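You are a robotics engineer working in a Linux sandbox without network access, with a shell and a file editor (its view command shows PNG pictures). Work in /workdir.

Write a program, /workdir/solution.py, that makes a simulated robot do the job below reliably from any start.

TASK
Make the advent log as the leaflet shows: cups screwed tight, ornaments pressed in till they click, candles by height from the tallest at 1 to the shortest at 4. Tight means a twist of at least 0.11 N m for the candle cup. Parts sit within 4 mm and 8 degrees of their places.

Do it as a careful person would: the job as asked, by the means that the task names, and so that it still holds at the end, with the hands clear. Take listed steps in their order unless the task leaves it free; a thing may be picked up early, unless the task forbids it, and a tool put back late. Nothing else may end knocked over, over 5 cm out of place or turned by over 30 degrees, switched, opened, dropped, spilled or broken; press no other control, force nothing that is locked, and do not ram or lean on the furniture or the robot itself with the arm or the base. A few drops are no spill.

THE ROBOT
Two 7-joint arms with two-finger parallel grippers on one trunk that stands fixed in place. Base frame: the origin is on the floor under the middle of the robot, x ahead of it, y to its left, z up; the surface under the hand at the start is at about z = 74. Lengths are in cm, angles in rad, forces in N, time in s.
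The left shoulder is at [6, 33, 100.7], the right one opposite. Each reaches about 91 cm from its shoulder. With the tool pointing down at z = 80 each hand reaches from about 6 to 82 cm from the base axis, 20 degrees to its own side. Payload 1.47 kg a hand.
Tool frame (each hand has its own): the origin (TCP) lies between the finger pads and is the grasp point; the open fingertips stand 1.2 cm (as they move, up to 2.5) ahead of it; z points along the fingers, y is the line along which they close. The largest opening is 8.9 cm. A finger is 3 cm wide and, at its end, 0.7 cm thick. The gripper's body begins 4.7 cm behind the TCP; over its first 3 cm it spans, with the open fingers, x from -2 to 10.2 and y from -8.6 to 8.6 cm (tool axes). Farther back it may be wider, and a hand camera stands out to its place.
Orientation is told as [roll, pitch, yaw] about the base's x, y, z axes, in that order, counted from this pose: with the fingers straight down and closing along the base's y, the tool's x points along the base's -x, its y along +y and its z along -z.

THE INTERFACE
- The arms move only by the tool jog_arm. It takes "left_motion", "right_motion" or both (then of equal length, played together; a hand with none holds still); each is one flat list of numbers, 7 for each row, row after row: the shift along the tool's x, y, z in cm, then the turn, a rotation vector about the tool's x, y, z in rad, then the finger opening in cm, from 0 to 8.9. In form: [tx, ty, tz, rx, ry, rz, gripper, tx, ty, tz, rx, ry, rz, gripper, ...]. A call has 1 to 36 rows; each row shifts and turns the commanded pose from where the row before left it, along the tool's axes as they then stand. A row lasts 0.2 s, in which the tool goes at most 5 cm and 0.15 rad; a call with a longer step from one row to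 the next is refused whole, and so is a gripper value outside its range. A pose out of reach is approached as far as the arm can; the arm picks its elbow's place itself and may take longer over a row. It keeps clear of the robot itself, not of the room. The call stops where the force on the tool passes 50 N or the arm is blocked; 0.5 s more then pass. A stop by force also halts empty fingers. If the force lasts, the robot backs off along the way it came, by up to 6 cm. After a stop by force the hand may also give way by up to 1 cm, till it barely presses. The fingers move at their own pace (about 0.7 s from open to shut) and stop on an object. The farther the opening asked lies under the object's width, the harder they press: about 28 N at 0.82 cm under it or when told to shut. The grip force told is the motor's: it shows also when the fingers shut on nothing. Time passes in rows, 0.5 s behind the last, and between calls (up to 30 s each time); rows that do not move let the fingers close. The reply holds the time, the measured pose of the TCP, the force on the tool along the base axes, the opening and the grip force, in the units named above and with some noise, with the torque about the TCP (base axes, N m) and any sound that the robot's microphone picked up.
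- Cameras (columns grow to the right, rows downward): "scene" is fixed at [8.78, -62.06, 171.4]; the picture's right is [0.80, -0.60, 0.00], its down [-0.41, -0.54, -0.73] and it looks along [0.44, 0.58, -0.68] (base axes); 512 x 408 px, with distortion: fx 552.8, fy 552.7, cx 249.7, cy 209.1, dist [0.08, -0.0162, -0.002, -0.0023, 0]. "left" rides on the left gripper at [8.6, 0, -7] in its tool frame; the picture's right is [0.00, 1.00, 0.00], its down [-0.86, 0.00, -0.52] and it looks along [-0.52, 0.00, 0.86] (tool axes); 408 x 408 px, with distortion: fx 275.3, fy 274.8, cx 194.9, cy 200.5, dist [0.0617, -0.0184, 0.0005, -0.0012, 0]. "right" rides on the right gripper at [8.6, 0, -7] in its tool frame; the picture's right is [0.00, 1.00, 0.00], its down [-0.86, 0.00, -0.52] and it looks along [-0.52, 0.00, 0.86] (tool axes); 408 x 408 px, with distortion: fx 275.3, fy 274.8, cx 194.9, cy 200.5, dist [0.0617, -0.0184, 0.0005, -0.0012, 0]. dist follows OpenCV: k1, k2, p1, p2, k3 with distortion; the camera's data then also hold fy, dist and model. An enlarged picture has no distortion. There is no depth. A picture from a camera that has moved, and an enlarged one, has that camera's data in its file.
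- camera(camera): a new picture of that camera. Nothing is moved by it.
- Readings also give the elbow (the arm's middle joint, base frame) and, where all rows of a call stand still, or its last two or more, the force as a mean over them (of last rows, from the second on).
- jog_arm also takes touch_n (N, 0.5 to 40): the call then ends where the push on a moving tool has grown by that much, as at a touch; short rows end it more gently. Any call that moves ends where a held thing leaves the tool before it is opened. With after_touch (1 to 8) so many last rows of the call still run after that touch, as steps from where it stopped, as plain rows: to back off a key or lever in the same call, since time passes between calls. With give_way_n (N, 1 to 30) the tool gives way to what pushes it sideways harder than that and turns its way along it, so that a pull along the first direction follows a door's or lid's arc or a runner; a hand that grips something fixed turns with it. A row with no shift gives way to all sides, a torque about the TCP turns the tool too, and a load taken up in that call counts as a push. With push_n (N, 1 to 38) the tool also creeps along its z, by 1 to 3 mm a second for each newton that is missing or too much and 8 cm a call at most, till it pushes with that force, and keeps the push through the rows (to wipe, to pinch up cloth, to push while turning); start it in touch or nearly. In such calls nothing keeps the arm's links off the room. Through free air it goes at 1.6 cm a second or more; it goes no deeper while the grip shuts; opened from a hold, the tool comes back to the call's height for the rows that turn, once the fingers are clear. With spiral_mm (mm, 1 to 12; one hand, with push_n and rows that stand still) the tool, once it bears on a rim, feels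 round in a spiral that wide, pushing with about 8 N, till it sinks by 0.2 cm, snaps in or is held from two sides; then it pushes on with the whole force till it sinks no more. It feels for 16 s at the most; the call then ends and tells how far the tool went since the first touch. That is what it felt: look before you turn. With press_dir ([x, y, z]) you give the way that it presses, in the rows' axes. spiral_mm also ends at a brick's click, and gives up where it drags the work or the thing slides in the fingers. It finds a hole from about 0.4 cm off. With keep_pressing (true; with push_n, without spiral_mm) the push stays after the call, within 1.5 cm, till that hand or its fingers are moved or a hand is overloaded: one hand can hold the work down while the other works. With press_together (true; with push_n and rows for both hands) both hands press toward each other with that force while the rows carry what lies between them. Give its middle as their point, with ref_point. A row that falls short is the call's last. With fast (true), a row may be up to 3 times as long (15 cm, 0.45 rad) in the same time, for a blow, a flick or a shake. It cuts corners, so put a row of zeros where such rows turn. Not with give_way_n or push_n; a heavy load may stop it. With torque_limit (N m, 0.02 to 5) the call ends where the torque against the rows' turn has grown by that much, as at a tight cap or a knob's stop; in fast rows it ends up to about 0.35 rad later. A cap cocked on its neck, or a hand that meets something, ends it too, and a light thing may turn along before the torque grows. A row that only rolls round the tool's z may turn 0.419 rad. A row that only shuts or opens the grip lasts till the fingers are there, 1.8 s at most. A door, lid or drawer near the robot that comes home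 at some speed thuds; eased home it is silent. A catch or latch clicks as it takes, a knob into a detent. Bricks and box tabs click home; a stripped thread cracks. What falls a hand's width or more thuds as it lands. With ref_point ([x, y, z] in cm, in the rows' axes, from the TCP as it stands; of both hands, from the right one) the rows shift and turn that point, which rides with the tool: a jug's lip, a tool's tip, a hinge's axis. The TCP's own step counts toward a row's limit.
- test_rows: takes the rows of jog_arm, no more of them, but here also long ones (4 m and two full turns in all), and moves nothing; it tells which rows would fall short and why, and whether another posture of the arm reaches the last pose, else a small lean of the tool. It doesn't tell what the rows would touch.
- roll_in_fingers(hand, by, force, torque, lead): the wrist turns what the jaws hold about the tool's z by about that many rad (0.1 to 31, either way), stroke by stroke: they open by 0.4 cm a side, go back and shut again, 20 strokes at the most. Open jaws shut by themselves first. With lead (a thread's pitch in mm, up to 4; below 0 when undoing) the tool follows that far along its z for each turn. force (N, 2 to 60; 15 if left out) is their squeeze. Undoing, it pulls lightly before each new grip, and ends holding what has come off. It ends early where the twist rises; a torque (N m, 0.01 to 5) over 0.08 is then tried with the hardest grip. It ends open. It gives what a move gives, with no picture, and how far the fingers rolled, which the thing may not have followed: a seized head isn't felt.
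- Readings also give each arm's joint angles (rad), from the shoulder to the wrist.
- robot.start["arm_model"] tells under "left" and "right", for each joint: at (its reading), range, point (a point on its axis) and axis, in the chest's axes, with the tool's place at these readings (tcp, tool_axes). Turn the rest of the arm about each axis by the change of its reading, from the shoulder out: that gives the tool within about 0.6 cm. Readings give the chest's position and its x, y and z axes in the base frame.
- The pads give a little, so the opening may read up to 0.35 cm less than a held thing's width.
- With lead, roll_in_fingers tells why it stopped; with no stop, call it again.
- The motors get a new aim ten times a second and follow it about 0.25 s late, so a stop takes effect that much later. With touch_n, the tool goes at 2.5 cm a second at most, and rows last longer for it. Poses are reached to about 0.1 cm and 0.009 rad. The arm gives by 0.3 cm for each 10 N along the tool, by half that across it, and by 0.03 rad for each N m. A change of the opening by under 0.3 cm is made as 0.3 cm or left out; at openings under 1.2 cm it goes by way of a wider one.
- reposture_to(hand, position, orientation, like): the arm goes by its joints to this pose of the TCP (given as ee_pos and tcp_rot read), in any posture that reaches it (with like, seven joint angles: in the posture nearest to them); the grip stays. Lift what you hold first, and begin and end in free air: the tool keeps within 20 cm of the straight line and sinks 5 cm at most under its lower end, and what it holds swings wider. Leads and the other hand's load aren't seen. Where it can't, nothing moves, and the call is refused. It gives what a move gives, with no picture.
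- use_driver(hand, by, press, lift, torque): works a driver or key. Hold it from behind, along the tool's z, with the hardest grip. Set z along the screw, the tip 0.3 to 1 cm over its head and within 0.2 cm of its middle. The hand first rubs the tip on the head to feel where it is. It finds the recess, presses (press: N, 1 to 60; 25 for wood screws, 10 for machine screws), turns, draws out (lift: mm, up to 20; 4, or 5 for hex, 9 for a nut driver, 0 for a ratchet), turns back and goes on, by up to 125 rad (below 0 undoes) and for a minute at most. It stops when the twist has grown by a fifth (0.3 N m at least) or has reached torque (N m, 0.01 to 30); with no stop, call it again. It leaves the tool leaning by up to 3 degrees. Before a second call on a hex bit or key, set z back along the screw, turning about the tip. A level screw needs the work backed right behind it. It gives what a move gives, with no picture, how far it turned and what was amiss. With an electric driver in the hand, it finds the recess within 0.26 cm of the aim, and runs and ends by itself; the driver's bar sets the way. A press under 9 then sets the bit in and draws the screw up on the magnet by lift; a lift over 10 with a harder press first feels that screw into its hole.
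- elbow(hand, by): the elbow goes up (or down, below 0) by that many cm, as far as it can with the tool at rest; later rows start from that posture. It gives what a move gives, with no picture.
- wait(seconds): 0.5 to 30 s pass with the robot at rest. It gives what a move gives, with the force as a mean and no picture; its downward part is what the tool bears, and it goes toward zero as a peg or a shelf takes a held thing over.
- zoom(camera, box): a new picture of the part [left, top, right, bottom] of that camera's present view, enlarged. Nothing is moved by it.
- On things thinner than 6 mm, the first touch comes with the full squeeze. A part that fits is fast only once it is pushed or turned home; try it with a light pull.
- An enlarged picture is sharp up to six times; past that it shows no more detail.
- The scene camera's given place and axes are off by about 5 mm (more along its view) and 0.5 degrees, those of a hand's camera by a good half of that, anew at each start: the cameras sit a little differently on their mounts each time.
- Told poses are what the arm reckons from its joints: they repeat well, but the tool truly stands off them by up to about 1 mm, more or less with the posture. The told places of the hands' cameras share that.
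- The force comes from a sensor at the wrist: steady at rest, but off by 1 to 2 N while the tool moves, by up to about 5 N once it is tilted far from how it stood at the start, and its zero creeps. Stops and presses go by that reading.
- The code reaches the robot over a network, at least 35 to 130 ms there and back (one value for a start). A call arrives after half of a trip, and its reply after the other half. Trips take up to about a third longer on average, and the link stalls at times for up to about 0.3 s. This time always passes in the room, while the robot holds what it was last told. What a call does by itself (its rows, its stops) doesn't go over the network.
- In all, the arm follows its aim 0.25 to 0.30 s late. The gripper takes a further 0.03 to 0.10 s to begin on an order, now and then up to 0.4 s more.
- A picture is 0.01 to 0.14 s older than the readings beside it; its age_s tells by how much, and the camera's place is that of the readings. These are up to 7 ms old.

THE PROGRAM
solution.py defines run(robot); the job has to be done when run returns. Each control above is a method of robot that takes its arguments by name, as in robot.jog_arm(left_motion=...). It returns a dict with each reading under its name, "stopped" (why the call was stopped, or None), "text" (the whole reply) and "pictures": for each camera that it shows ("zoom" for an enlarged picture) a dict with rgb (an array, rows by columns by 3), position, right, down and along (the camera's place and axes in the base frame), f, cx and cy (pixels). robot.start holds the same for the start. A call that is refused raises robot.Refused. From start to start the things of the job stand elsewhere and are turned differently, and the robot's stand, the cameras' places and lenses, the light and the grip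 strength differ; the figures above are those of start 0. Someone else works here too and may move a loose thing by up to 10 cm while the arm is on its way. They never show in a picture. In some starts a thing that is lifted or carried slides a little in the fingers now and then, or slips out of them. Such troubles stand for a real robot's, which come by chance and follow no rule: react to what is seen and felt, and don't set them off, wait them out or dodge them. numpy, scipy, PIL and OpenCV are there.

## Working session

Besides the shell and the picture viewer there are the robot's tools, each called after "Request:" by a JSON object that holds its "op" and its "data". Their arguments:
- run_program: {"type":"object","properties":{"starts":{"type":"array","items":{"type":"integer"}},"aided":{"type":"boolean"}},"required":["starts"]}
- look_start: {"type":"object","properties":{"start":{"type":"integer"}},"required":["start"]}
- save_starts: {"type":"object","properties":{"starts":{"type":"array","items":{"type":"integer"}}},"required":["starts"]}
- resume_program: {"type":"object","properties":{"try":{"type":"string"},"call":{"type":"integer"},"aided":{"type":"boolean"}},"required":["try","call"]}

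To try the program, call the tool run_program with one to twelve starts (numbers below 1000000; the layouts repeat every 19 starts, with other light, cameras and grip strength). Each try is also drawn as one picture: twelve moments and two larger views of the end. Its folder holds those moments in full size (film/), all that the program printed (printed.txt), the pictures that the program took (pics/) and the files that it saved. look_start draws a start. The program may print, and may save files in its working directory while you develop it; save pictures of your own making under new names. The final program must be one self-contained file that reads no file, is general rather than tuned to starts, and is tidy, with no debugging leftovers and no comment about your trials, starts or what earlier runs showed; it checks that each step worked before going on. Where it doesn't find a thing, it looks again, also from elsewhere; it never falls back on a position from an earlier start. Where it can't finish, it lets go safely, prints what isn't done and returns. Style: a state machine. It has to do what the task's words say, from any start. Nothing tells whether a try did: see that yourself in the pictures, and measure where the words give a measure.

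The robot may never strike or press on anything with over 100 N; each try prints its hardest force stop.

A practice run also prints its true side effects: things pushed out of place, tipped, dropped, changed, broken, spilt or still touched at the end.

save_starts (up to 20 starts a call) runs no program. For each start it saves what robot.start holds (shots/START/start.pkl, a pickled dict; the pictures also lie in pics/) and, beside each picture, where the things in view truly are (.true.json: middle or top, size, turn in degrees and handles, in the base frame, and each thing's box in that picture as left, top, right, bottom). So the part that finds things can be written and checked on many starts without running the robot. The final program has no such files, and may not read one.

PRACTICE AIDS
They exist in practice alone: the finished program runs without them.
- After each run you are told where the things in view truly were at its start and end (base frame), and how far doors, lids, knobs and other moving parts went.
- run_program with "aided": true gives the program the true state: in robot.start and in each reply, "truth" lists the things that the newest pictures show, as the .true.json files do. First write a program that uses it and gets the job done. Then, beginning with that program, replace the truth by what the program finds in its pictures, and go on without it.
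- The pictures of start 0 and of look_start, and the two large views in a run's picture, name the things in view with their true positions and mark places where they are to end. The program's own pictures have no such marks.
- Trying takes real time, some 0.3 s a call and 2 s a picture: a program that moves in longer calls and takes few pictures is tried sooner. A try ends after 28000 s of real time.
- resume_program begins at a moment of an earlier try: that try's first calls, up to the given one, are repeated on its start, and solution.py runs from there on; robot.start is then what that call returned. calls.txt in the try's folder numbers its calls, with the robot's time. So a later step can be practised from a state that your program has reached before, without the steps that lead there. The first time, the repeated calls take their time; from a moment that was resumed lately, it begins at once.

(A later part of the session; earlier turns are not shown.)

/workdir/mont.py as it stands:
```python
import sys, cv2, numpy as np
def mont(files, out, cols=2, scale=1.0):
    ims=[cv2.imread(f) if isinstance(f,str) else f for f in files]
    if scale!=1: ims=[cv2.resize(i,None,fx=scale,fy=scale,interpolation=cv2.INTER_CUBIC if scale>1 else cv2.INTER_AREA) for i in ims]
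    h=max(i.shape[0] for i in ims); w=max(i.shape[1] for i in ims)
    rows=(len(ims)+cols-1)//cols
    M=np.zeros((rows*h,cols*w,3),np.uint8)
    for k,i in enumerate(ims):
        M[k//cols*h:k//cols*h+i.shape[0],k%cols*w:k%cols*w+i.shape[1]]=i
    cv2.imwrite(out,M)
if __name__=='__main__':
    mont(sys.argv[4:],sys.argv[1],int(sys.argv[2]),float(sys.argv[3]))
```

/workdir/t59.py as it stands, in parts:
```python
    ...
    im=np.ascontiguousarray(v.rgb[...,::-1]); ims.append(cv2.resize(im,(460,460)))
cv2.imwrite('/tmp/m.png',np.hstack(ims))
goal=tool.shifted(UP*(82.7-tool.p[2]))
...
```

```bash
cd /workdir && cat src/i_job.py
```

```text
# ---------------------------------------------------------------- the job

TIGHT = 0.14
HARDEST_PUSH = 38.0
ASIDE = 0.42
MOST_TROUBLES, MOST_ROUNDS = 16, 90


class Job:
    """The state machine. Each state is a method that does one step, checks it and gives the next state."""

    def __init__(self, robot):
        self.failures = (Trouble, robot.Refused, ValueError, cv2.error)
        self.bench = Bench(robot)
        self.scene = self.bench.scene
        self.troubles = self.rounds = self.surveys = 0
        self.misses = 0         # how often the part in hand has failed to go in
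        self.arm = None         # the arm at work
        self.slot = None        # the slot being fastened
        self.stuck = []         # planners of the parts that cannot be taken where they lie
        self.amiss = []         # slots that did not look right at the last inspection
        self.transfer = None    # the move under way
        self.tool = None        # where the tool goes next
        self.way_out = None     # while the fingers are among things: where they are free again
        self.taken_at = None    # where the tool took the part that it holds
        self.held = None        # that part's pose in the tool's frame

    def run(self):
        state = self.survey
        while state:
            try:
                state = state()
            except self.failures as trouble:
                print(f'{state.__name__}: {trouble}')
                self.troubles += 1
                state = self.recover if self.troubles < MOST_TROUBLES else self.give_up

    # ---- finding out what to do

    def survey(self):
        bench, scene = self.bench, self.scene
        aims = np.array(SURVEY_AIMS) + SURVEY_SHIFTS[self.surveys % len(SURVEY_SHIFTS)]
        self.surveys += 1
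        wholes, views = bench.look_round(*aims[0])
        close = bench.locate_log(views)
        scene.boards, scene.leaflet = find_furniture(wholes, scene.log)
        require(scene.leaflet, 'the leaflet is not to be seen')
        placed = [slot for slot in scene.slots if slot.part]
        scene.parts = [slot.part for slot in placed]
        for slot in placed:
            if not (slot.fast or bench.in_place(slot, close)):
                scene.parts.remove(slot.part)
                slot.part = None
        scene.parts += find_parts(views + close, scene, scene.missing, scene.parts)
        for aim in aims[1:]:
            if scene.missing:
                views += bench.look_round(*aim)[1]
                scene.parts += find_parts(views + close, scene, scene.missing, scene.parts)
        for part in scene.loose_parts:
            scene.take_in(part)
        return self.choose

    def choose(self):
        scene = self.scene
        slots = [slot for slot in scene.slots if not slot.done]
        if not slots:
            return self.inspect
        self.rounds += 1
        if self.rounds > MOST_ROUNDS:
            return self.give_up
        slots = [slot for slot in slots if slot.kind.family == slots[0].kind.family]
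        for self.slot in slots:
            if self.slot.part:
                return self.screw if self.slot.kind is CUP else self.press
        parts = [part for part in scene.loose_parts if any(part.kind is slot.kind for slot in slots)]
        require(parts, f'no {slots[0].kind.name} is to be seen')
        for part in parts:
            if part.tilt > 0.1 and not part.views:
                self.bench.examine(part)
        parts.sort(key=lambda part: (part.tilt < 0.1, part.kind.length))
        planners = [Planner(scene, self.bench.rooms(part), part) for part in parts]
        for level, planner in itertools.product(range(4), planners):
            self.transfer = planner.best(level)
            if self.transfer:
                return self.approach
        self.stuck = planners
        return self.nudge

    # ---- moving a part

    def approach(self):
        part, pick, take = self.transfer.part, self.transfer.pick, self.transfer.take
        self.go(pick.arm, pick.before(take), pick.opening[take])
        pose = self.look_again(part, f'the {part.kind.name} is not where it was')
        shift = (pose(UP * part.kind.body) - part.middle) * [1, 1, 0]
        self.tool, part.pose = pick.tool(take).shifted(shift), pose
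        return self.grasp if np.linalg.norm(shift) < 0.5 else self.choose

    def grasp(self):
        arm, part, holds = self.arm, self.transfer.part, self.transfer.pick.holds
        self.reach_in(self.tool)
        arm.grip(0)
        require(abs(arm.width - holds.width[self.transfer.take[0]]) < 0.45, f'the {part.kind.name} was not caught well')
        self.taken_at, self.held, self.misses = arm.pose, arm.pose.inverse() @ part.frame, 0
        self.scene.parts.remove(part)
        self.way_out = None
        came_free = arm.shift(UP * lift_of(part.kind), step=0.5, touch_n=12)
        require(arm.holding, f'the {part.kind.name} has slipped out')
        require(came_free, f'the {part.kind.name} did not come free')
        return self.carry

    def carry(self):
        transfer = self.transfer
        self.bench.travel(self.arm, transfer.place.above(transfer.put), part_balls(transfer.part.kind, self.held))
        require(self.arm.holding, f'the {transfer.part.kind.name} has slipped out')
        self.tool = transfer.place.tool(transfer.put)
        return self.align if transfer.goal.pose.axis[2] > 0.99 else self.lower

    def align(self):
        """Measures how the part sits in the fingers, and aims it at its goal."""
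        arm, goal, kind = self.arm, self.transfer.goal, self.transfer.part.kind
        on_log = self.scene.log.inverse() @ goal.pose
        pose = self.bench.measure_held(arm, Part(kind, arm.pose @ self.held))
        self.held, goal.pose = arm.pose.inverse() @ pose, self.scene.log @ on_log if goal.depth else goal.pose
        twist = np.cross(pose.axis, UP)
        if kind is STAR and goal.slot:
            twist += UP * askew_by(pose, goal.pose)
        self.tool = arm.pose.turned(twist, pose.p).shifted(goal.pose.p - pose.p)
        require(line_posture(arm, self.bench.room(arm), arm.q, self.tool, hand_balls(arm.width)) is not None,
                f'the {kind.name} sits too badly in the fingers')
        return self.lower

    def lower(self):
        """Sets the part down. Where it meets the rim of its hole, stud or cup, it is tried a little to each side.

        If the hand is pushed aside instead, the part has tipped in the fingers and has to be measured anew."""
        arm, goal, kind, clicks = self.arm, self.transfer.goal, self.transfer.part.kind, self.arm.clicks
        sides = (0.2 + 0.12 * self.misses) * turn(np.outer(SPINS[2 * self.misses % 4::4], UP))[:, :, 0]
        for side in [np.zeros(3), *sides]:
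            tool = self.tool.shifted(side)
            arm.move(tool.shifted(UP * (goal.depth + 0.5)), step=1.0)
            short = self.ease_in(tool) if goal.depth else self.set_down(tool)
            require(arm.holding, f'the {kind.name} has slipped out')
            aside = np.linalg.norm((arm.pose.p - tool.p)[:2])
            if short < {PEG_ENTRY: 0.14, 0: 1.5}.get(goal.depth, 0.25) and aside < ASIDE:
                if goal.slot:
                    goal.slot.fast = arm.clicks > clicks
                return self.release
            arm.shift(UP * (tool.p[2] + goal.depth + 0.5 - arm.aim.p[2]), step=0.5)
            if aside > 0.6 * ASIDE:
                break
        self.misses += 1
        require(self.misses < 3, f'the {kind.name} does not go down')
        arm.shift(UP * (lift_of(kind) - goal.depth - 0.5), step=1.0)
        return self.align if goal.depth else self.lower

    def release(self):
        arm, transfer, part = self.arm, self.transfer, self.transfer.part
        part.pose, part.views = self.scene.resting(part.kind, arm.pose @ self.held, transfer.goal.depth), []
        if transfer.goal.slot and transfer.goal.slot.fast:
            part.pose = part.pose.shifted(UP * (part.kind.loose - PEG_LENGTH))
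            transfer.goal.slot.part = part
        self.scene.parts.append(part)
        self.way_out = way_back(arm, self.bench.room(arm), transfer.place.opening[transfer.put])
        self.let_go(transfer.place.opening[transfer.put])
        if part.tilt < 0.1:
            part.pose = self.look_again(part, f'the {part.kind.name} did not stay where it was put')
            self.scene.take_in(part)
        self.transfer = None
        return self.choose

    def nudge(self):
        """Pushes a part that cannot be taken to where there is more room."""
        nudge = next(filter(None, map(best_nudge, self.stuck)), None)
        require(nudge, f'no way to take the {self.stuck[0].kind.name}')
        self.go(nudge.arm, nudge.q, 0)
        self.reach_in(nudge.tool)
        self.arm.shift(nudge.stroke, step=0.3, touch_n=5)
        self.arm.shift(-0.5 * unit(nudge.stroke))
        self.way_out = self.arm.aim.shifted(UP * ABOVE)
        self.let_go(0)
        self.troubles += 1
        return self.survey

    # ---- fastening

    def screw(self):
        """Turns the cup down its stud in long strokes, and tightens it with a short one."""
        cup, opening = self.slot.part, 4.0
        point = self.scene.seat(self.slot).p + UP * (CUP_RIM - 1.3)
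        options = [(strain[run].mean() - len(run) / 6, arm, poses[run[0]], q[run[0]], 0.1 * (len(run) - 1))
                   for arm, room in self.bench.rooms(cup).items()
                   for poses, q, strain in from_above(arm, room, point, opening, (0, 5, 10, 15, 20))
                   if len(run := longest_run(np.isfinite(strain))) > 8]
        require(options, f'no room to turn {self.slot.name}')
        _, arm, first, q, stroke = min(options, key=lambda option: option[0])
        first = first.shifted(self.come_over(arm, q, opening))
        self.reach_in(first)
        turned, seated = 0.0, False
        while not self.slot.fast:
            require(turned < 1.6 * 2 * np.pi * THREAD_LENGTH / THREAD_LEAD, f'{self.slot.name} does not get tight')
            arm.move(first)
            slack = arm.torque[2]
            arm.grip(0)
            require(abs(arm.width - 2.9) < 0.3, f'{self.slot.name} was not caught well')
            seated = seated or not arm.twist(stroke, lead=THREAD_LEAD, torque_limit=0.06)
            if seated and clockwise(first, arm.pose) < stroke - 0.6:
                missing = TIGHT + 0.02 - np.clip(slack - arm.torque[2], 0, 0.1)
                seated = not arm.twist(0.6, step=0.04, torque_limit=float(missing))
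                arm.rest(3)
                self.slot.fast = slack - arm.torque[2] > TIGHT
            turned += max(clockwise(first, arm.pose), 0.5)
            arm.grip(opening)
            if not self.slot.fast:
                arm.twist(-clockwise(first, arm.aim))
        cup.pose = self.scene.seat(self.slot)
        self.way_out = arm.aim.shifted(-ABOVE * arm.aim.axis)
        self.let_go(opening)
        return self.choose

    def press(self):
        """Pushes on the ornament with shut fingers till it clicks, holding them plumb against the arm's give.

        The ridge of the star's top point has to lie across both fingers, or it wedges in between them."""
        part, ridged = self.slot.part, self.slot.kind is STAR
        top = self.scene.seat(self.slot).p + UP * part.kind.length
        options = [(strain[k] + 0.3 * np.abs(q[k] - arm.q).max() + (arm is not self.arm)
                    + 10 * ridged * (poses[k].R[:, 0] @ part.pose.R[:, 1]) ** 2, arm, poses[k], q[k])
                   for arm, room in self.bench.rooms(part).items()
                   for poses, q, strain in from_above(arm, room, top, 0, (0, 4, 8, 13, 17), about_own_axis=ridged)
                   for k in np.flatnonzero(np.isfinite(strain))]
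        require(options, f'no room to press the {self.slot.name}')
        _, arm, pose, q = min(options, key=lambda option: option[0])
        self.come_over(arm, q, 0)
        self.way_out = pose.shifted(-ABOVE * pose.axis)
        arm.move(pose.shifted(UP * (PEG_LENGTH - part.kind.loose + 0.7)))
        slack, clicks, drift = arm.force, arm.clicks, np.zeros(3)
        arm.move(pose.shifted(-0.2 * UP), step=0.15, touch_n=3)
        for _ in range(18):
            off, push = pose.p - arm.pose.p, (arm.force - slack)[2]
            if arm.clicks > clicks or push > HARDEST_PUSH or np.linalg.norm(off[:2]) > 0.6 or off[2] > 0.3:
                break
            drift += 0.4 * off * [1, 1, 0]
            if not arm.shift(drift + 0.6 * off * [1, 1, 0] - 0.25 * UP):
                break
        self.slot.full_pushes += push > 0.8 * HARDEST_PUSH and abs(off[2]) < 0.2
        self.slot.fast = arm.clicks > clicks or self.slot.full_pushes > 1
        arm.move(pose.shifted(UP * (PEG_LENGTH - part.kind.loose + 0.2)), step=0.5)
        self.let_go(0)
        require(self.slot.fast, f'the {self.slot.name} did not click')
        part.pose = part.pose.shifted(UP * (top[2] - part.kind.length - part.pose.p[2]))
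        return self.choose

    # ---- the end, and what to do when a step fails

    def inspect(self):
        """A last look at the log from four sides."""
        bench, scene = self.bench, self.scene
        views = bench.look_at_log(scene.log.p + UP * 5)
        log, sightings = fit_log(views, scene.log, 0.6)
        require(sightings >= 3, 'the log is not where it was')
        scene.move_log(log)
        self.amiss = [slot for slot in scene.slots if not bench.in_place(slot, views, leeway=1.75)]
        require(all(slot.fast for slot in self.amiss), 'a candle is not in its place')
        for arm in bench.arms:
            bench.park(arm)
        return self.finish

    def recover(self):
        """Puts back what is held and draws the hand away, for a new look at everything."""
        arm = self.arm
        if self.held and arm.holding:
            pick, take = self.transfer.pick, self.transfer.take
            arm.shift(UP * lift_of(pick.kind), touch_n=12)
            try:
                self.bench.travel(arm, pick.above(take), part_balls(pick.kind, self.held))
                arm.move(self.taken_at.shifted(UP * 1.8), step=0.5, touch_n=4)
                self.ease_in(self.taken_at)
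            except Trouble as trouble:
                print(f'recover: {trouble}')
                arm.shift(UP * (TABLE + 2 - arm.aim.p[2]), step=0.4, touch_n=4)
            self.way_out = way_back(arm, self.bench.room(arm), arm.width + 0.8)
        if self.way_out:
            self.let_go(arm.width + 0.8 if arm.holding else arm.opening)
        if self.transfer:
            self.bench.shunned += [self.transfer.pick.tool(self.transfer.take),
                                   self.transfer.place.tool(self.transfer.put)]
        self.held = self.transfer = None
        return self.survey

    def give_up(self):
        try:
            self.recover()
            for arm in self.bench.arms:
                self.bench.park(arm)
        except self.failures as trouble:
            print(f'give_up: {trouble}')
        return self.finish

    def finish(self):
        left = [slot.name for slot in self.scene.slots if not slot.done or slot in self.amiss]
        print('Not done: ' + ', '.join(left) if left else 'The advent log is made.')
        return None

    # ---- what several states do alike

    def go(self, arm, q, opening):
        self.arm = arm
        self.bench.free(arm)
        arm.grip(opening)
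        self.bench.travel(arm, q)

    def come_over(self, arm, q, opening):
        """Goes to the part that is to be fastened; gives how far off its seat it is seen."""
        otherwise = f'the {self.slot.name} is not in its place'
        self.go(arm, q, opening)
        pose = self.look_again(self.slot.part, otherwise)
        require(self.scene.fits(self.slot, pose, leeway=1.25), otherwise)
        return (pose.p - self.scene.seat(self.slot).p) * [1, 1, 0]

    def look_again(self, part, otherwise):
        pose = self.bench.confirm(part, [self.bench.close_up(self.arm, part.middle, part.kind.length + 5)])
        require(pose, otherwise)
        return pose

    def reach_in(self, tool):
        arm, self.way_out = self.arm, self.arm.aim
        untouched = arm.move(tool, step=0.5, touch_n=6)
        require(np.linalg.norm(arm.pose.p - tool.p) < 0.35, 'the fingers did not get to their place')
        if not untouched:
            arm.shift(-0.15 * tool.axis)

    def set_down(self, tool):
        """Lowers what is held till it touches; gives how far above that pose this was."""
        self.arm.move(tool.shifted(-0.4 * UP), step=0.15, touch_n=3)
        return self.arm.pose.p[2] - tool.p[2]

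    def ease_in(self, tool):
        """Lowers what is held to that pose, giving way sideways, and pushes the harder the farther it has sunk.

        Gives how far above the pose it has come to a stop."""
        arm, clicks = self.arm, self.arm.clicks
        arm.rest(3)
        slack = arm.force
        arm.move(tool, step=0.15, touch_n=2.5)
        touched = arm.pose.p[2]
        for _ in range(25):
            load, sunk = arm.force - slack, touched - arm.pose.p[2]
            if arm.pose.p[2] - tool.p[2] < 0.06 or load[2] > min(7.5 + 10 * sunk, 12) or arm.clicks > clicks:
                break
            if np.linalg.norm((arm.pose.p - tool.p)[:2]) > ASIDE or not arm.shift(0.04 * load * [1, 1, 0] - 0.12 * UP):
                break
        short = 0.0 if arm.clicks > clicks else arm.pose.p[2] - tool.p[2]
        if (arm.force - slack)[2] > 2:
            arm.move(arm.pose)
        return short

    def let_go(self, opening):
        way_out, self.way_out, self.held = self.way_out, None, None
        self.arm.grip(opening)
        require(self.arm.move(way_out, step=1.0), 'the hand did not get clear')


def clockwise(first, pose):
    """How far the tool has turned from its first pose, seen from above."""
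    return (yaw_of(first) - yaw_of(pose) + 0.3) % (2 * np.pi) - 0.3


def run(robot):
    Job(robot).run()
```

```bash
cd /workdir && python3 - <<'E'
import glob, cv2
from mont import mont
ims=[]
for s in range(312,324):
    f=sorted(glob.glob(f'runs/025_start{s}/film/11_*.png'))[-1]
    im=cv2.imread(f); print(im.shape)
    cv2.putText(im,str(s),(8,24),0,0.8,(0,0,255),2)
    ims.append(im)
mont(ims,'/tmp/m.png',4,0.9)
E
```

```text
(400, 640, 3)
(400, 640, 3)
(400, 640, 3)
(400, 640, 3)
(400, 640, 3)
(400, 640, 3)
(400, 640, 3)
(400, 640, 3)
(400, 640, 3)
(400, 640, 3)
(400, 640, 3)
(400, 640, 3)
```

View /tmp/m.png

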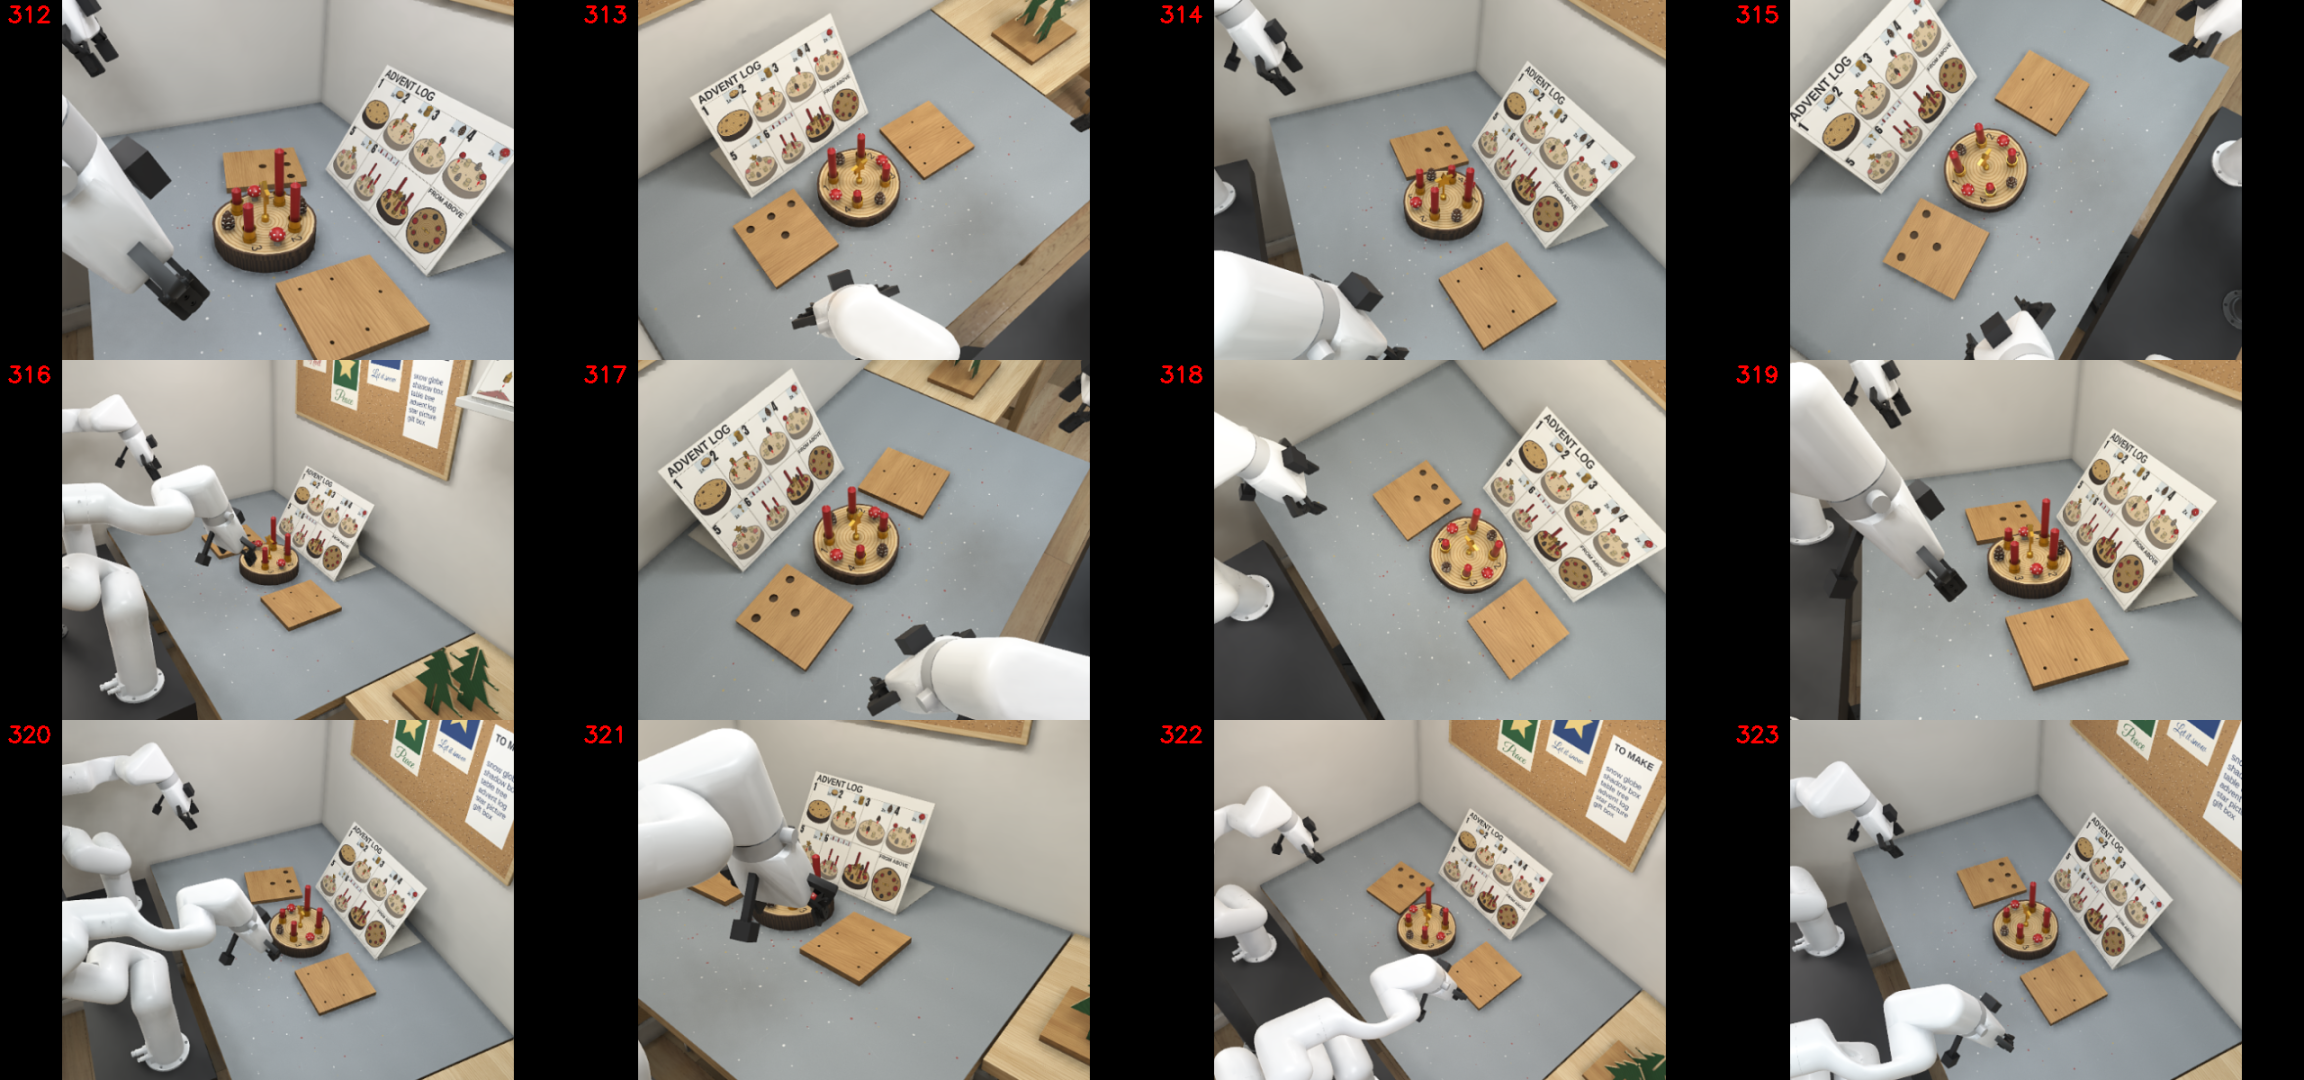

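```bash
cd /workdir
cat dbg.py build.sh sh.sh; sed -n 1,140p src/f_arm.py
```

```text
# ======================= DEV ONLY =======================
import time as _time, pickle as _pk, traceback as _tb
np.set_printoptions(precision=2, suppress=True, linewidth=200)
_LOG = open('dbg.txt', 'w')
def D(*a):
    print(*a, file=_LOG); _LOG.flush()
_S = {'t': 0, 'truth': {}, 'n': 0, 'calls': 0, 'job': None}
_TN = {'cup': 'candle cup', 'cone': 'frosted cone', 'toadstool': 'wooden toadstool', 'star': 'star pick'}
def _err(kind, pose):
    T = [t for t in _S.get('last') or [] if t['name'] == _TN.get(kind.name, kind.name)]
    c = pose(UP * kind.length / 2)
    if not T: return 'c %s tilt %.1f' % (c, np.degrees(angle_between(pose.axis, UP)))
    t = min(T, key=lambda t: np.linalg.norm(c - t['centre']))
    return 'c %s err %s tilt %.1f true %s' % (c, c - t['centre'], np.degrees(angle_between(pose.axis, UP)), t.get('tilt'))
def _draw(tag, views, kind, poses):
    ims = []
    for v in views:
        im = np.ascontiguousarray(v.rgb[..., ::-1])
        for pose, col in zip(poses, ((255, 128, 0), (0, 255, 0))):
            if pose is None: continue
            for _, P, _ in outline(v, visible_pieces(kind, pose, None)):
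                for u in v.project(P): cv2.circle(im, (int(np.clip(u[0], -99, 999) * 16), int(np.clip(u[1], -99, 999) * 16)), 20, col, -1, cv2.LINE_AA, 4)
        ims.append(cv2.resize(im, (360, 360), interpolation=cv2.INTER_AREA))
    _S['n'] += 1
    sc = _S['job'].scene
    _pk.dump(dict(kind=kind.name, poses=[q and (q.p, q.R) for q in poses], truth=_S.get('last'), scene=_pack(sc), views=[_pv(v) for v in views], tools=[(a.pose.p, a.pose.R) for a in _S['job'].bench.arms]), open('d%03d.pkl' % _S['n'], 'wb'))
    cv2.imwrite('d%03d_%s_%s.jpg' % (_S['n'], tag, kind.name.replace(' ', '')), np.hstack(ims))
    return _S['n']
def _pv(v): return (v.call, v.camera.white, v.camera.mount.p, v.camera.mount.R, v.robot_balls.astype(np.float32), dict(position=v.told.p, right=v.told.R[:, 0], down=v.told.R[:, 1], along=v.told.R[:, 2], f=v.f, cx=v.centre[0], cy=v.centre[1], rgb=cv2.imencode('.png', v.rgb)[1]))
def _pack(sc): return ((sc.log.p, sc.log.R), [(b.p, b.R) for b in sc.boards], (sc.leaflet.p, sc.leaflet.R), [(p.kind.name, p.pose.p, p.pose.R) for p in sc.parts])
_vinit = View.__init__
def _vi(self, *a): _vinit(self, *a); self.call = _S['calls']
View.__init__ = _vi
class _Spy:
    def __init__(s, robot): s.r = robot; s.start = robot.start; s.Refused = robot.Refused
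    def __getattr__(s, name):
        def call(**k):
            try: r = getattr(s.r, name)(**k); _S['calls'] += 1
            except s.Refused as e:
                D('  REFUSED', name, k.get('hand'), np.array(k.get('like', [])), str(e)[:150]); raise
            if r.get('truth'): _S['last'] = r['truth']
            if name != 'zoom':
                _S['t'] = r['time']; h = k.get('hand') or ('left' if 'left_motion' in k else 'right')
                o = {a: b for a, b in k.items() if a not in ('left_motion', 'right_motion', 'hand', 'like', 'position', 'orientation', 'press_dir', 'ref_point')}
                ex = [l for l in r['text'].split('\n') if l.startswith('heard') or 'went since' in l]
                D('      #%d %.0f %s %s' % (_S['calls'], r['time'], name[:3], h[0]), o or '', r[h + '_ee_pos'], np.degrees(r[h + '_tcp_rot']).round(), 'F', r[h + '_wrist_force'], 'Tz', r[h + '_ft_torque'][2], 'w', r[h + '_width'], ('q', np.array(r[h + '_joint angles'])) if name[:3] == 'rep' else '', (r['stopped'] or '').split(';')[0].replace('the force on the tool changed by as much as was asked', 'TOUCH').replace('the torque grew by the amount asked', 'TORQUE').replace(' hand)', ')'), ex or '')
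            return r
        return call
def _wrap_state(name):
    f = getattr(Job, name)
    @functools.wraps(f)
    def g(self):
        D('%s t=%.0f cpu=%.0f' % (name.upper(), _S['t'], _time.process_time()))
        try: nxt = f(self)
        except Exception as e:
            D('  !!', name, repr(e))
            if not isinstance(e, Trouble): D(_tb.format_exc())
            raise
        sc = self.scene
        if name == 'survey':
            D('  log', sc.log.p, np.degrees(yaw_of(sc.log)).round(1), 'boards', len(sc.boards), 'leaflet', sc.leaflet.p, 'parts', len(sc.parts), [(a.camera.mount.p, rotvec_of(a.camera.mount.R) * 57) for a in self.bench.arms])
            for p in sc.parts: D('   ', p.kind.name, p.middle, round(np.degrees(p.tilt)))
        if name in ('survey', 'choose'):
            _pk.dump(_pack(sc), open('scene_%04d.pkl' % _S['t'], 'wb'))
        if name == 'choose' and nxt and nxt.__name__ == 'approach':
            b = self.transfer; H = b.pick.holds; gl = b.goal; p = b.part
            D('  PLAN', p.kind.name, p.middle.round(), round(np.degrees(p.tilt)), b.pick.arm.hand, '->', 'SLOT' if gl.slot else 'hole' if gl.depth else 'up' if gl.pose.axis[2] > .9 else 'lie', gl.pose.p.round(1), 'lean', round(np.degrees(H.lean[b.take[0]])), 'w', H.width[b.take[0]], 'hold', H.p[b.take[0], 0], 'cost %.1f = %.1f %.1f %.1f' % (b.cost, H.cost[b.take], b.pick.cost[b.take], b.place.cost[b.put]))
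        if STOP(self, name, nxt): return None
        return nxt
    setattr(Job, name, g)
for _n in ('survey', 'choose', 'approach', 'grasp', 'carry', 'align', 'lower', 'release', 'screw', 'press', 'nudge', 'inspect', 'recover', 'give_up', 'finish'):
    if hasattr(Job, _n): _wrap_state(_n)
_confirm, _examine, _fit_held, _fit_log, _find_parts = Bench.confirm, Bench.examine, fit_held, fit_log, find_parts
def _c(self, part, views):
    pose = _confirm(self, part, views)
    n = _draw('confirm', views, part.kind, [part.pose, pose])
    D('  confirm d%d' % n, part.kind.name, *(('moved', pose.p - part.pose.p, _err(part.kind, pose), support(views, part.kind, pose, self.scene)) if pose else ('NONE', support(views, part.kind, part.pose, self.scene))))
    return pose
def _e(self, part):
    old = part.pose
    try: _examine(self, part)
    except Trouble:
        if _S.get('bp'): D('  examine FAILED d%d' % _draw('examfail', _S['bp'][0], part.kind, [old, _S['bp'][1][1]]), _S['bp'][1][0])
        raise
    D('  examine d%d' % _draw('examine', part.views, part.kind, [old, part.pose]), part.kind.name, _err(part.kind, part.pose), support(part.views, part.kind, part.pose, self.scene))
_best_pose = best_pose
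def best_pose(kind, guesses, views, scene):
    r = _best_pose(kind, guesses, views, scene); _S['bp'] = (views, r); return r
def fit_held(kind, pose, views, tool):
    seen, new = _fit_held(kind, pose, views, tool)
    D('  inhand d%d' % _draw('inhand', views, kind, [pose, new]), kind.name, 'foot moved', new.p - pose.p, 'axis', np.degrees(new.axis[:2]), 'yaw %.1f' % np.degrees(yaw_of(new) - yaw_of(pose)), _err(kind, new), seen)
    return seen, new
def fit_log(views, log, *a, **k):
    new, n = _fit_log(views, log, *a, **k)
    D('  log n', n, 'moved', new.p - log.p, '%.2f' % np.degrees(yaw_of(new) - yaw_of(log)))
    return new, n
_look = Bench.look_round
def _l(self, *a):
    w, q = _look(self, *a); _S['wholes'] = w; return w, q
Bench.look_round = _l
def find_parts(views, scene, wanted, known=()):
    _pk.dump(dict(scene=_pack(scene), views=[_pv(v) for v in views], wholes=[_pv(v) for v in _S['wholes']], wanted=[k.name for k in wanted]), open('survey_%04d.pkl' % _S['t'], 'wb'))
    return _find_parts(views, scene, wanted, known)
Bench.confirm, Bench.examine = _c, _e
def STOP(job, name, nxt): return job.troubles >= 9
def run(robot):
    _S['job'] = Job(_Spy(robot)); _S['job'].run()
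    print('t %.0f cpu %.0f' % (_S['t'], _time.process_time()))
#!/bin/sh
cd /workdir; cat src/*.py > solution.py
[ "$1" = dev ] && cat dbg.py $2 >> solution.py
python3 -m py_compile solution.py && wc -l solution.py
#!/bin/bash
# sh.sh RUN START PATTERN BEFORE AFTER [WIDTH]
awk -v p="$3" '{a[NR]=$0} $0~p && !f{f=NR} END{for(i=f-'$4';i<=f+'$5';i++) print a[i]}' runs/$1_start$2/dbg.txt | sed 's/^      //; s/ Tz [-0-9.]*//; s/stopped in row \([0-9]*\) ([a-z]*)/r\1/; s/(.q., array(//' | cut -c1-${6:-170}


# ---------------------------------------------------------------- the robot's body

FINGERS_DOWN = np.diag([-1.0, 1.0, -1.0])
OPEN = 8.9
PAD_HALF, PAD_THICKNESS = 1.5, 0.7
CAMERA_ON_TOOL = Pose(np.array([8.6, 0, -7.0]), np.array([[0, -0.855, -0.5186], [1, 0, 0], [0, -0.5186, 0.855]]))


def tool_pose(position, angles):
    return Pose(np.array(position, float), Rotation.from_euler('xyz', angles).as_matrix() @ FINGERS_DOWN)


def viewpoint(point, distance, yaw, elevation):
    """The tool pose whose camera looks at the point from that distance and direction."""
    R = turn(UP * yaw) @ turn([0, elevation - math.asin(CAMERA_ON_TOOL.axis[2]), 0]) @ FINGERS_DOWN
    return Pose(point - R @ (CAMERA_ON_TOOL.axis * distance + CAMERA_ON_TOOL.p), R)


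def fingertip(width):
    """How far the fingertips stand ahead of the TCP at this opening."""
    return math.sqrt(5.5 ** 2 - (width / 2 - 0.85) ** 2) - 3.0


def pad_balls(width):
    """The finger pads as balls (x, y, z, radius) in the tool's frame."""
    tip, y = fingertip(width), width / 2
    balls = [(x, y + dy, tip, 0) for x in (-PAD_HALF, -0.5, 0.5, PAD_HALF) for dy in (0, PAD_THICKNESS)]
    balls += [(x, y + 0.35, tip - back, 0.4) for x in (-1.15, -0.4, 0.4, 1.15) for back in (0.6, 1.5, 2.6, 3.8)]
    balls += [(x, y + 0.8, tip - back, 0.6) for x in (-0.4, 0.4) for back in (1.3, 2.4, 3.5, 4.7)]
    return np.vstack([balls, np.array(balls) * [1, -1, 1, 1]])


def mask_finger(view, tool, width):
    """Takes out of a view what the nearer finger hides of a held part."""
    side, tip, mask = tool.inverse()(view.pose.p)[1], fingertip(width), view.blank()
    if abs(side) > width / 2:
        for half, back, ends in ((PAD_HALF, PAD_THICKNESS, (tip - 4.2, tip)), (0.9, 1.35, (tip - 7.0, tip - 0.6))):
            view.paint(mask, tool(grid((-half, half), np.sign(side) * (width / 2 + np.array([0, back])), ends)), grow=2)
    for image in view.evidence.values():
        image[mask > 0] = 128


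def body_balls(width):
    """The gripper behind its pads, with its camera."""
    finger = np.array([0, width / 2 + 0.6, fingertip(width) - 5.0, 1.1])
    knuckle = np.array([0, np.interp(width, [0, 3, 5, OPEN], [4.3, 5.6, 6.4, 7.7]),
                        np.interp(width, [0, 3, 5, OPEN], [-4.3, -4.8, -5.4, -6.9]), 1.1])
    balls = np.vstack([np.linspace(finger, knuckle, 4), np.linspace(knuckle, [0, 4.2, -9.5, 1.3], 4)[1:],
                       [(0, 3.2, -6.8, 2.1), (0, 2.3, -9.8, 3.2), (0, 1.6, -13, 3.8)]])
    return np.vstack([balls, balls * [1, -1, 1, 1], [(0, 0, -6.8, 2.1), (0, 0, -17, 4.2), (-4.0, 0, -10, 2.7),
                                                     (9.2, 0, -8.2, 2.1), (6.8, 0, -10, 1.3), (4.8, 0, -11.3, 1.3)]])


def hand_balls(width):
    return np.vstack([pad_balls(width), body_balls(width)])


def placed_balls(balls, p, R):
    """Balls of the tool's frame in the room, for one pose or for many."""
    centres = balls[:, :3] @ np.swapaxes(R, -1, -2) + p[..., None, :]
    return np.concatenate([centres, np.broadcast_to(balls[:, 3:], centres.shape[:-1] + (1,))], -1)


class Linkage:
    """One arm's kinematics, for many postures at once."""

    def __init__(self, start, hand):
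        model, axes = start['arm_model'][hand], np.array(start['chest axes']).T
        chest = Pose(np.array(start['chest position'], float), axes)
        self.side, self.at, self.limits = SIDE[hand], np.array(model['at']), np.array(model['range'])
        self.points, self.axes = chest(model['point']), unit(np.array(model['axis']) @ axes.T)
        self.tool = chest @ Pose(np.array(model['tcp']), turn(rotvec_of(np.array(model['tool_axes']).T)))
        self.cross = np.array([np.cross(np.eye(3), axis) for axis in self.axes])
        self.shoulder = self.points[0]

    def forward(self, q):
        """The tool's place and axes, and a point and the axis of each joint."""
        R, t = np.tile(np.eye(3), (len(q), 1, 1)), np.zeros((len(q), 3))
        points, axes = [], []
        for point, axis, K, angle in zip(self.points, self.axes, self.cross, (q - self.at).T[..., None, None]):
            points.append(R @ point + t)
            axes.append(R @ axis)
            R = R @ (np.eye(3) + np.sin(angle) * K + (1 - np.cos(angle)) * (K @ K))
            t = points[-1] - R @ point
        return R @ self.tool.p + t, R @ self.tool.R, np.stack(points, 1), np.stack(axes, 1)

    def tool_at(self, q):
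        p, R, _, _ = self.forward(q[None])
        return Pose(p[0], R[0])

    def jacobian(self, q):
        p, R, points, axes = self.forward(q)
        return p, R, np.concatenate([np.cross(axes, p[:, None] - points), axes], 2).transpose(0, 2, 1)

    def inverse(self, p, R, near=None):
        """Elbow-up postures for these tool poses, and which of them reach their pose."""
        if near is None:
            wrist = p - 24 * R[:, :, 2] - self.shoulder
            q = np.tile([0, 0.4, 0, 1.5, 0, 1.1, 0], (len(p), 1))
            q[:, 0] = -self.side * np.arctan2(wrist[:, 1], wrist[:, 0])
            twist = np.swapaxes(self.forward(q)[1], 1, 2) @ R
            sense = np.sign(self.axes[6] @ self.tool.axis)
            q[:, 6] = sense * np.arctan2(twist[:, 1, 0] - twist[:, 0, 1], twist[:, 0, 0] + twist[:, 1, 1])
        else:
            q = np.array(np.broadcast_to(near, (len(p), 7)))
        scale = np.array([1, 1, 1, 20, 20, 20.0])
        for _ in range(12):
            here, axes, J = self.jacobian(q)
            error = np.c_[p - here, rotvec_of(R @ np.swapaxes(axes, 1, 2))] * scale
            J = J * scale[:, None] * [1, 1, 0, 1, 1, 1, 1]
            step = np.einsum('nij,nik->nj', J, np.linalg.solve(J @ np.swapaxes(J, 1, 2) + np.eye(6), error[..., None]))
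            q += step * np.minimum(1, 0.6 / (np.abs(step).max(1, keepdims=True) + 1e-9))
        if near is None:
            q[:, 6] = (q[:, 6] + np.pi) % (2 * np.pi) - np.pi
        return q, np.linalg.norm(error, axis=1) < 0.05

    def posture_for(self, point, look):
        """The posture for a look (distance, yaw, elevation) at a point, or as near to the point as the arm gets."""
        pose = viewpoint(np.array(point, float), look[0], -self.side * math.radians(look[1]), math.radians(look[2]))
        p = pose.p + np.outer(np.arange(20), unit((self.shoulder - pose.p) * [1, 1, 0]))
        q, reached = self.inverse(p, np.tile(pose.R, (len(p), 1, 1)))
        return q[np.argmax(reached & (q[:, 3] > 0.7))]

    def spare(self, q):
        """How far postures are from the nearest limit of a joint."""
        return np.minimum(q - self.limits[:, 0], self.limits[:, 1] - q).min(1)

    def strain(self, q):
        """How awkward postures are, from 0 on.

        It is infinite near a joint's limit, a stretched arm or a straight wrist, and far across the robot's front."""
        spare, stretch, wrist, across = self.spare(q) - 0.15, q[:, 3] - 0.58, q[:, 5] - 0.25, 1.3 - q[:, 0]
        strain = (ramp(spare, 0.35, 0) + 2 * ramp(stretch, 0.45, 0) + ramp(wrist, 0.35, 0) + 2 * ramp(across, 0.45, 0)
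                  + ramp(abs(q[:, 4]), 1, 2))
        return np.where(np.min([spare, stretch, wrist, across, q[:, 1] + 1.2], 0) > 0, strain, np.inf)

    def arm_balls(self, q):
        """The arm from the elbow to the flange, as balls."""
```

```bash
cd /workdir && ./build.sh dev; sed -n 140,246p src/f_arm.py
```

```text
2365 solution.py
        """The arm from the elbow to the flange, as balls."""
        p, R, points, axes = self.forward(q)
        elbow, wrist = points[:, 3], points[:, 5]
        bend = wrist + axes[:, 4] * np.sum((elbow - wrist) * axes[:, 4], 1, keepdims=True)
        centres = [elbow, (elbow + bend) / 2, *(wrist + (bend - wrist) * k for k in (0, 0.2, 0.4, 0.6, 0.8)),
                   p - 22 * R[:, :, 2], p - 27 * R[:, :, 2], (elbow + self.shoulder) / 2]
        radii = np.broadcast_to(np.array([10, 11, 6, 6, 6, 6.5, 7, 5, 5, 7.5])[:, None], (len(q), 10, 1))
        return np.concatenate([np.stack(centres, 1), radii], 2)


class Arm(Linkage):
    """One arm with its readings, its gripper and its camera. Its aim is the pose that it was last told."""

    def __init__(self, robot, hand):
        super().__init__(robot.start, hand)
        self.robot, self.hand, self.camera, self.opening = robot, hand, Camera(), OPEN
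        self.lens, self.clicks = robot.start['pictures'][hand], 0
        self.home = self.posture_for((66, 22 * self.side, LOG_TOP), (52, 20, 35))
        self.read(robot.start, None)

    def read(self, reply, aim):
        self.pose = tool_pose(reply[self.hand + '_ee_pos'], reply[self.hand + '_tcp_rot'])
        self.q, self.force, self.torque = (np.array(reply[f'{self.hand}_{name}'])
                                           for name in ('joint angles', 'wrist_force', 'ft_torque'))
        self.width = reply[self.hand + '_width']
        sounds = ' '.join(line for line in reply.get('text', '').splitlines() if line.startswith('heard'))
        self.clicks += 'snap' in sounds or 'click' in sounds
        short = aim and np.linalg.norm(aim.p - self.pose.p) > 0.6 + 0.12 * np.linalg.norm(self.force)
        arrived = not (short or reply.get('stopped'))
        self.aim = aim if aim and arrived else self.pose
        return arrived

    def balls_at(self, q):
        tool = self.tool_at(q)
        return np.vstack([placed_balls(hand_balls(self.width), tool.p, tool.R), self.arm_balls(q[None])[0]])

    @property
    def balls(self):
        return self.balls_at(self.q)

    @property
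    def holding(self):
        return self.opening == 0 and self.width > 0.2

    @property
    def eye(self):
        return self.pose @ CAMERA_ON_TOOL @ self.camera.mount

    def follow(self, poses, **options):
        """Leads the tool through the poses, one in each row; False if the robot stopped before the last."""
        for first in range(0, len(poses), 36):
            path = [self.aim, *poses[first:first + 36]]
            steps = [a.inverse() @ b for a, b in zip(path, path[1:])]
            rows = [round(float(x), 6) for step in steps for x in (*step.p, *rotvec_of(step.R), self.opening)]
            if not self.read(self.robot.jog_arm(**{self.hand + '_motion': rows}, **options), path[-1]):
                return False
        return True

    def move(self, pose, step=2.0, **options):
        """Goes straight to the pose."""
        shift, twist = pose.p - self.aim.p, rotvec_of(pose.R @ self.aim.R.T)
        count = max(1, math.ceil(max(np.linalg.norm(shift) / step, np.linalg.norm(twist) / 0.12)))
        shares = np.arange(1, count + 1) / count
        return self.follow([self.aim.turned(twist * k, self.aim.p).shifted(shift * k) for k in shares], **options)

    def shift(self, by, **options):
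        return self.move(self.aim.shifted(by), **options)

    def twist(self, angle, step=0.4, lead=0.0, **options):
        """Turns clockwise about the vertical through the fingertips, sinking by the lead in each turn."""
        plumb = angle_between(self.aim.axis, -UP) < 0.03
        axis, about = self.aim.axis if plumb else -UP, self.aim(UP * fingertip(self.width))
        count = max(1, math.ceil(abs(angle) / (step if plumb else min(step, 0.14))))
        return self.follow([self.aim.turned(axis * a, about).shifted(axis * lead * a / (2 * np.pi))
                            for a in np.arange(1, count + 1) * angle / count], **options)

    def rest(self, rows=2, **options):
        return self.follow([self.aim] * rows, **options)

    def grip(self, opening):
        self.opening = float(np.clip(opening, 0, OPEN))
        return self.rest(1)

    def take_posture(self, q):
        """Goes to the posture joint by joint; a long move that the robot refuses is made in halves."""
        pose = self.tool_at(q)
        angles = Rotation.from_matrix(pose.R @ FINGERS_DOWN).as_euler('xyz')
        try:
            return self.read(self.robot.reposture_to(hand=self.hand, position=pose.p.tolist(),
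                                                     orientation=angles.tolist(), like=q.tolist()), pose)
        except self.robot.Refused:
            if np.abs(q - self.q).max() < 1.5:
                raise
            return self.take_posture((self.q + q) / 2) and self.take_posture(q)

    def picture(self, box):
        return self.robot.zoom(camera=self.hand, box=[int(round(x)) for x in box])['pictures']['zoom']

    def box_round(self, point, size, rim=0.0):
        """The part of the camera's picture that shows that many cm round a point; None if it is out of view."""
        local, side = self.eye.inverse()(point), self.lens['rgb'].shape[0]
        middle = self.lens['f'] * local[:2] / max(local[2], 1e-3) + [self.lens['cx'], self.lens['cy']]
        if local[2] < 3 or np.abs(middle / side - 0.5).max() > 0.5 - rim:
            return None
        half = np.clip(self.lens['f'] * size / local[2] / 2, side / 12, side / 2)
        middle = np.clip(middle, half, side - half)
        return [*(middle - half), *(middle + half)]
```

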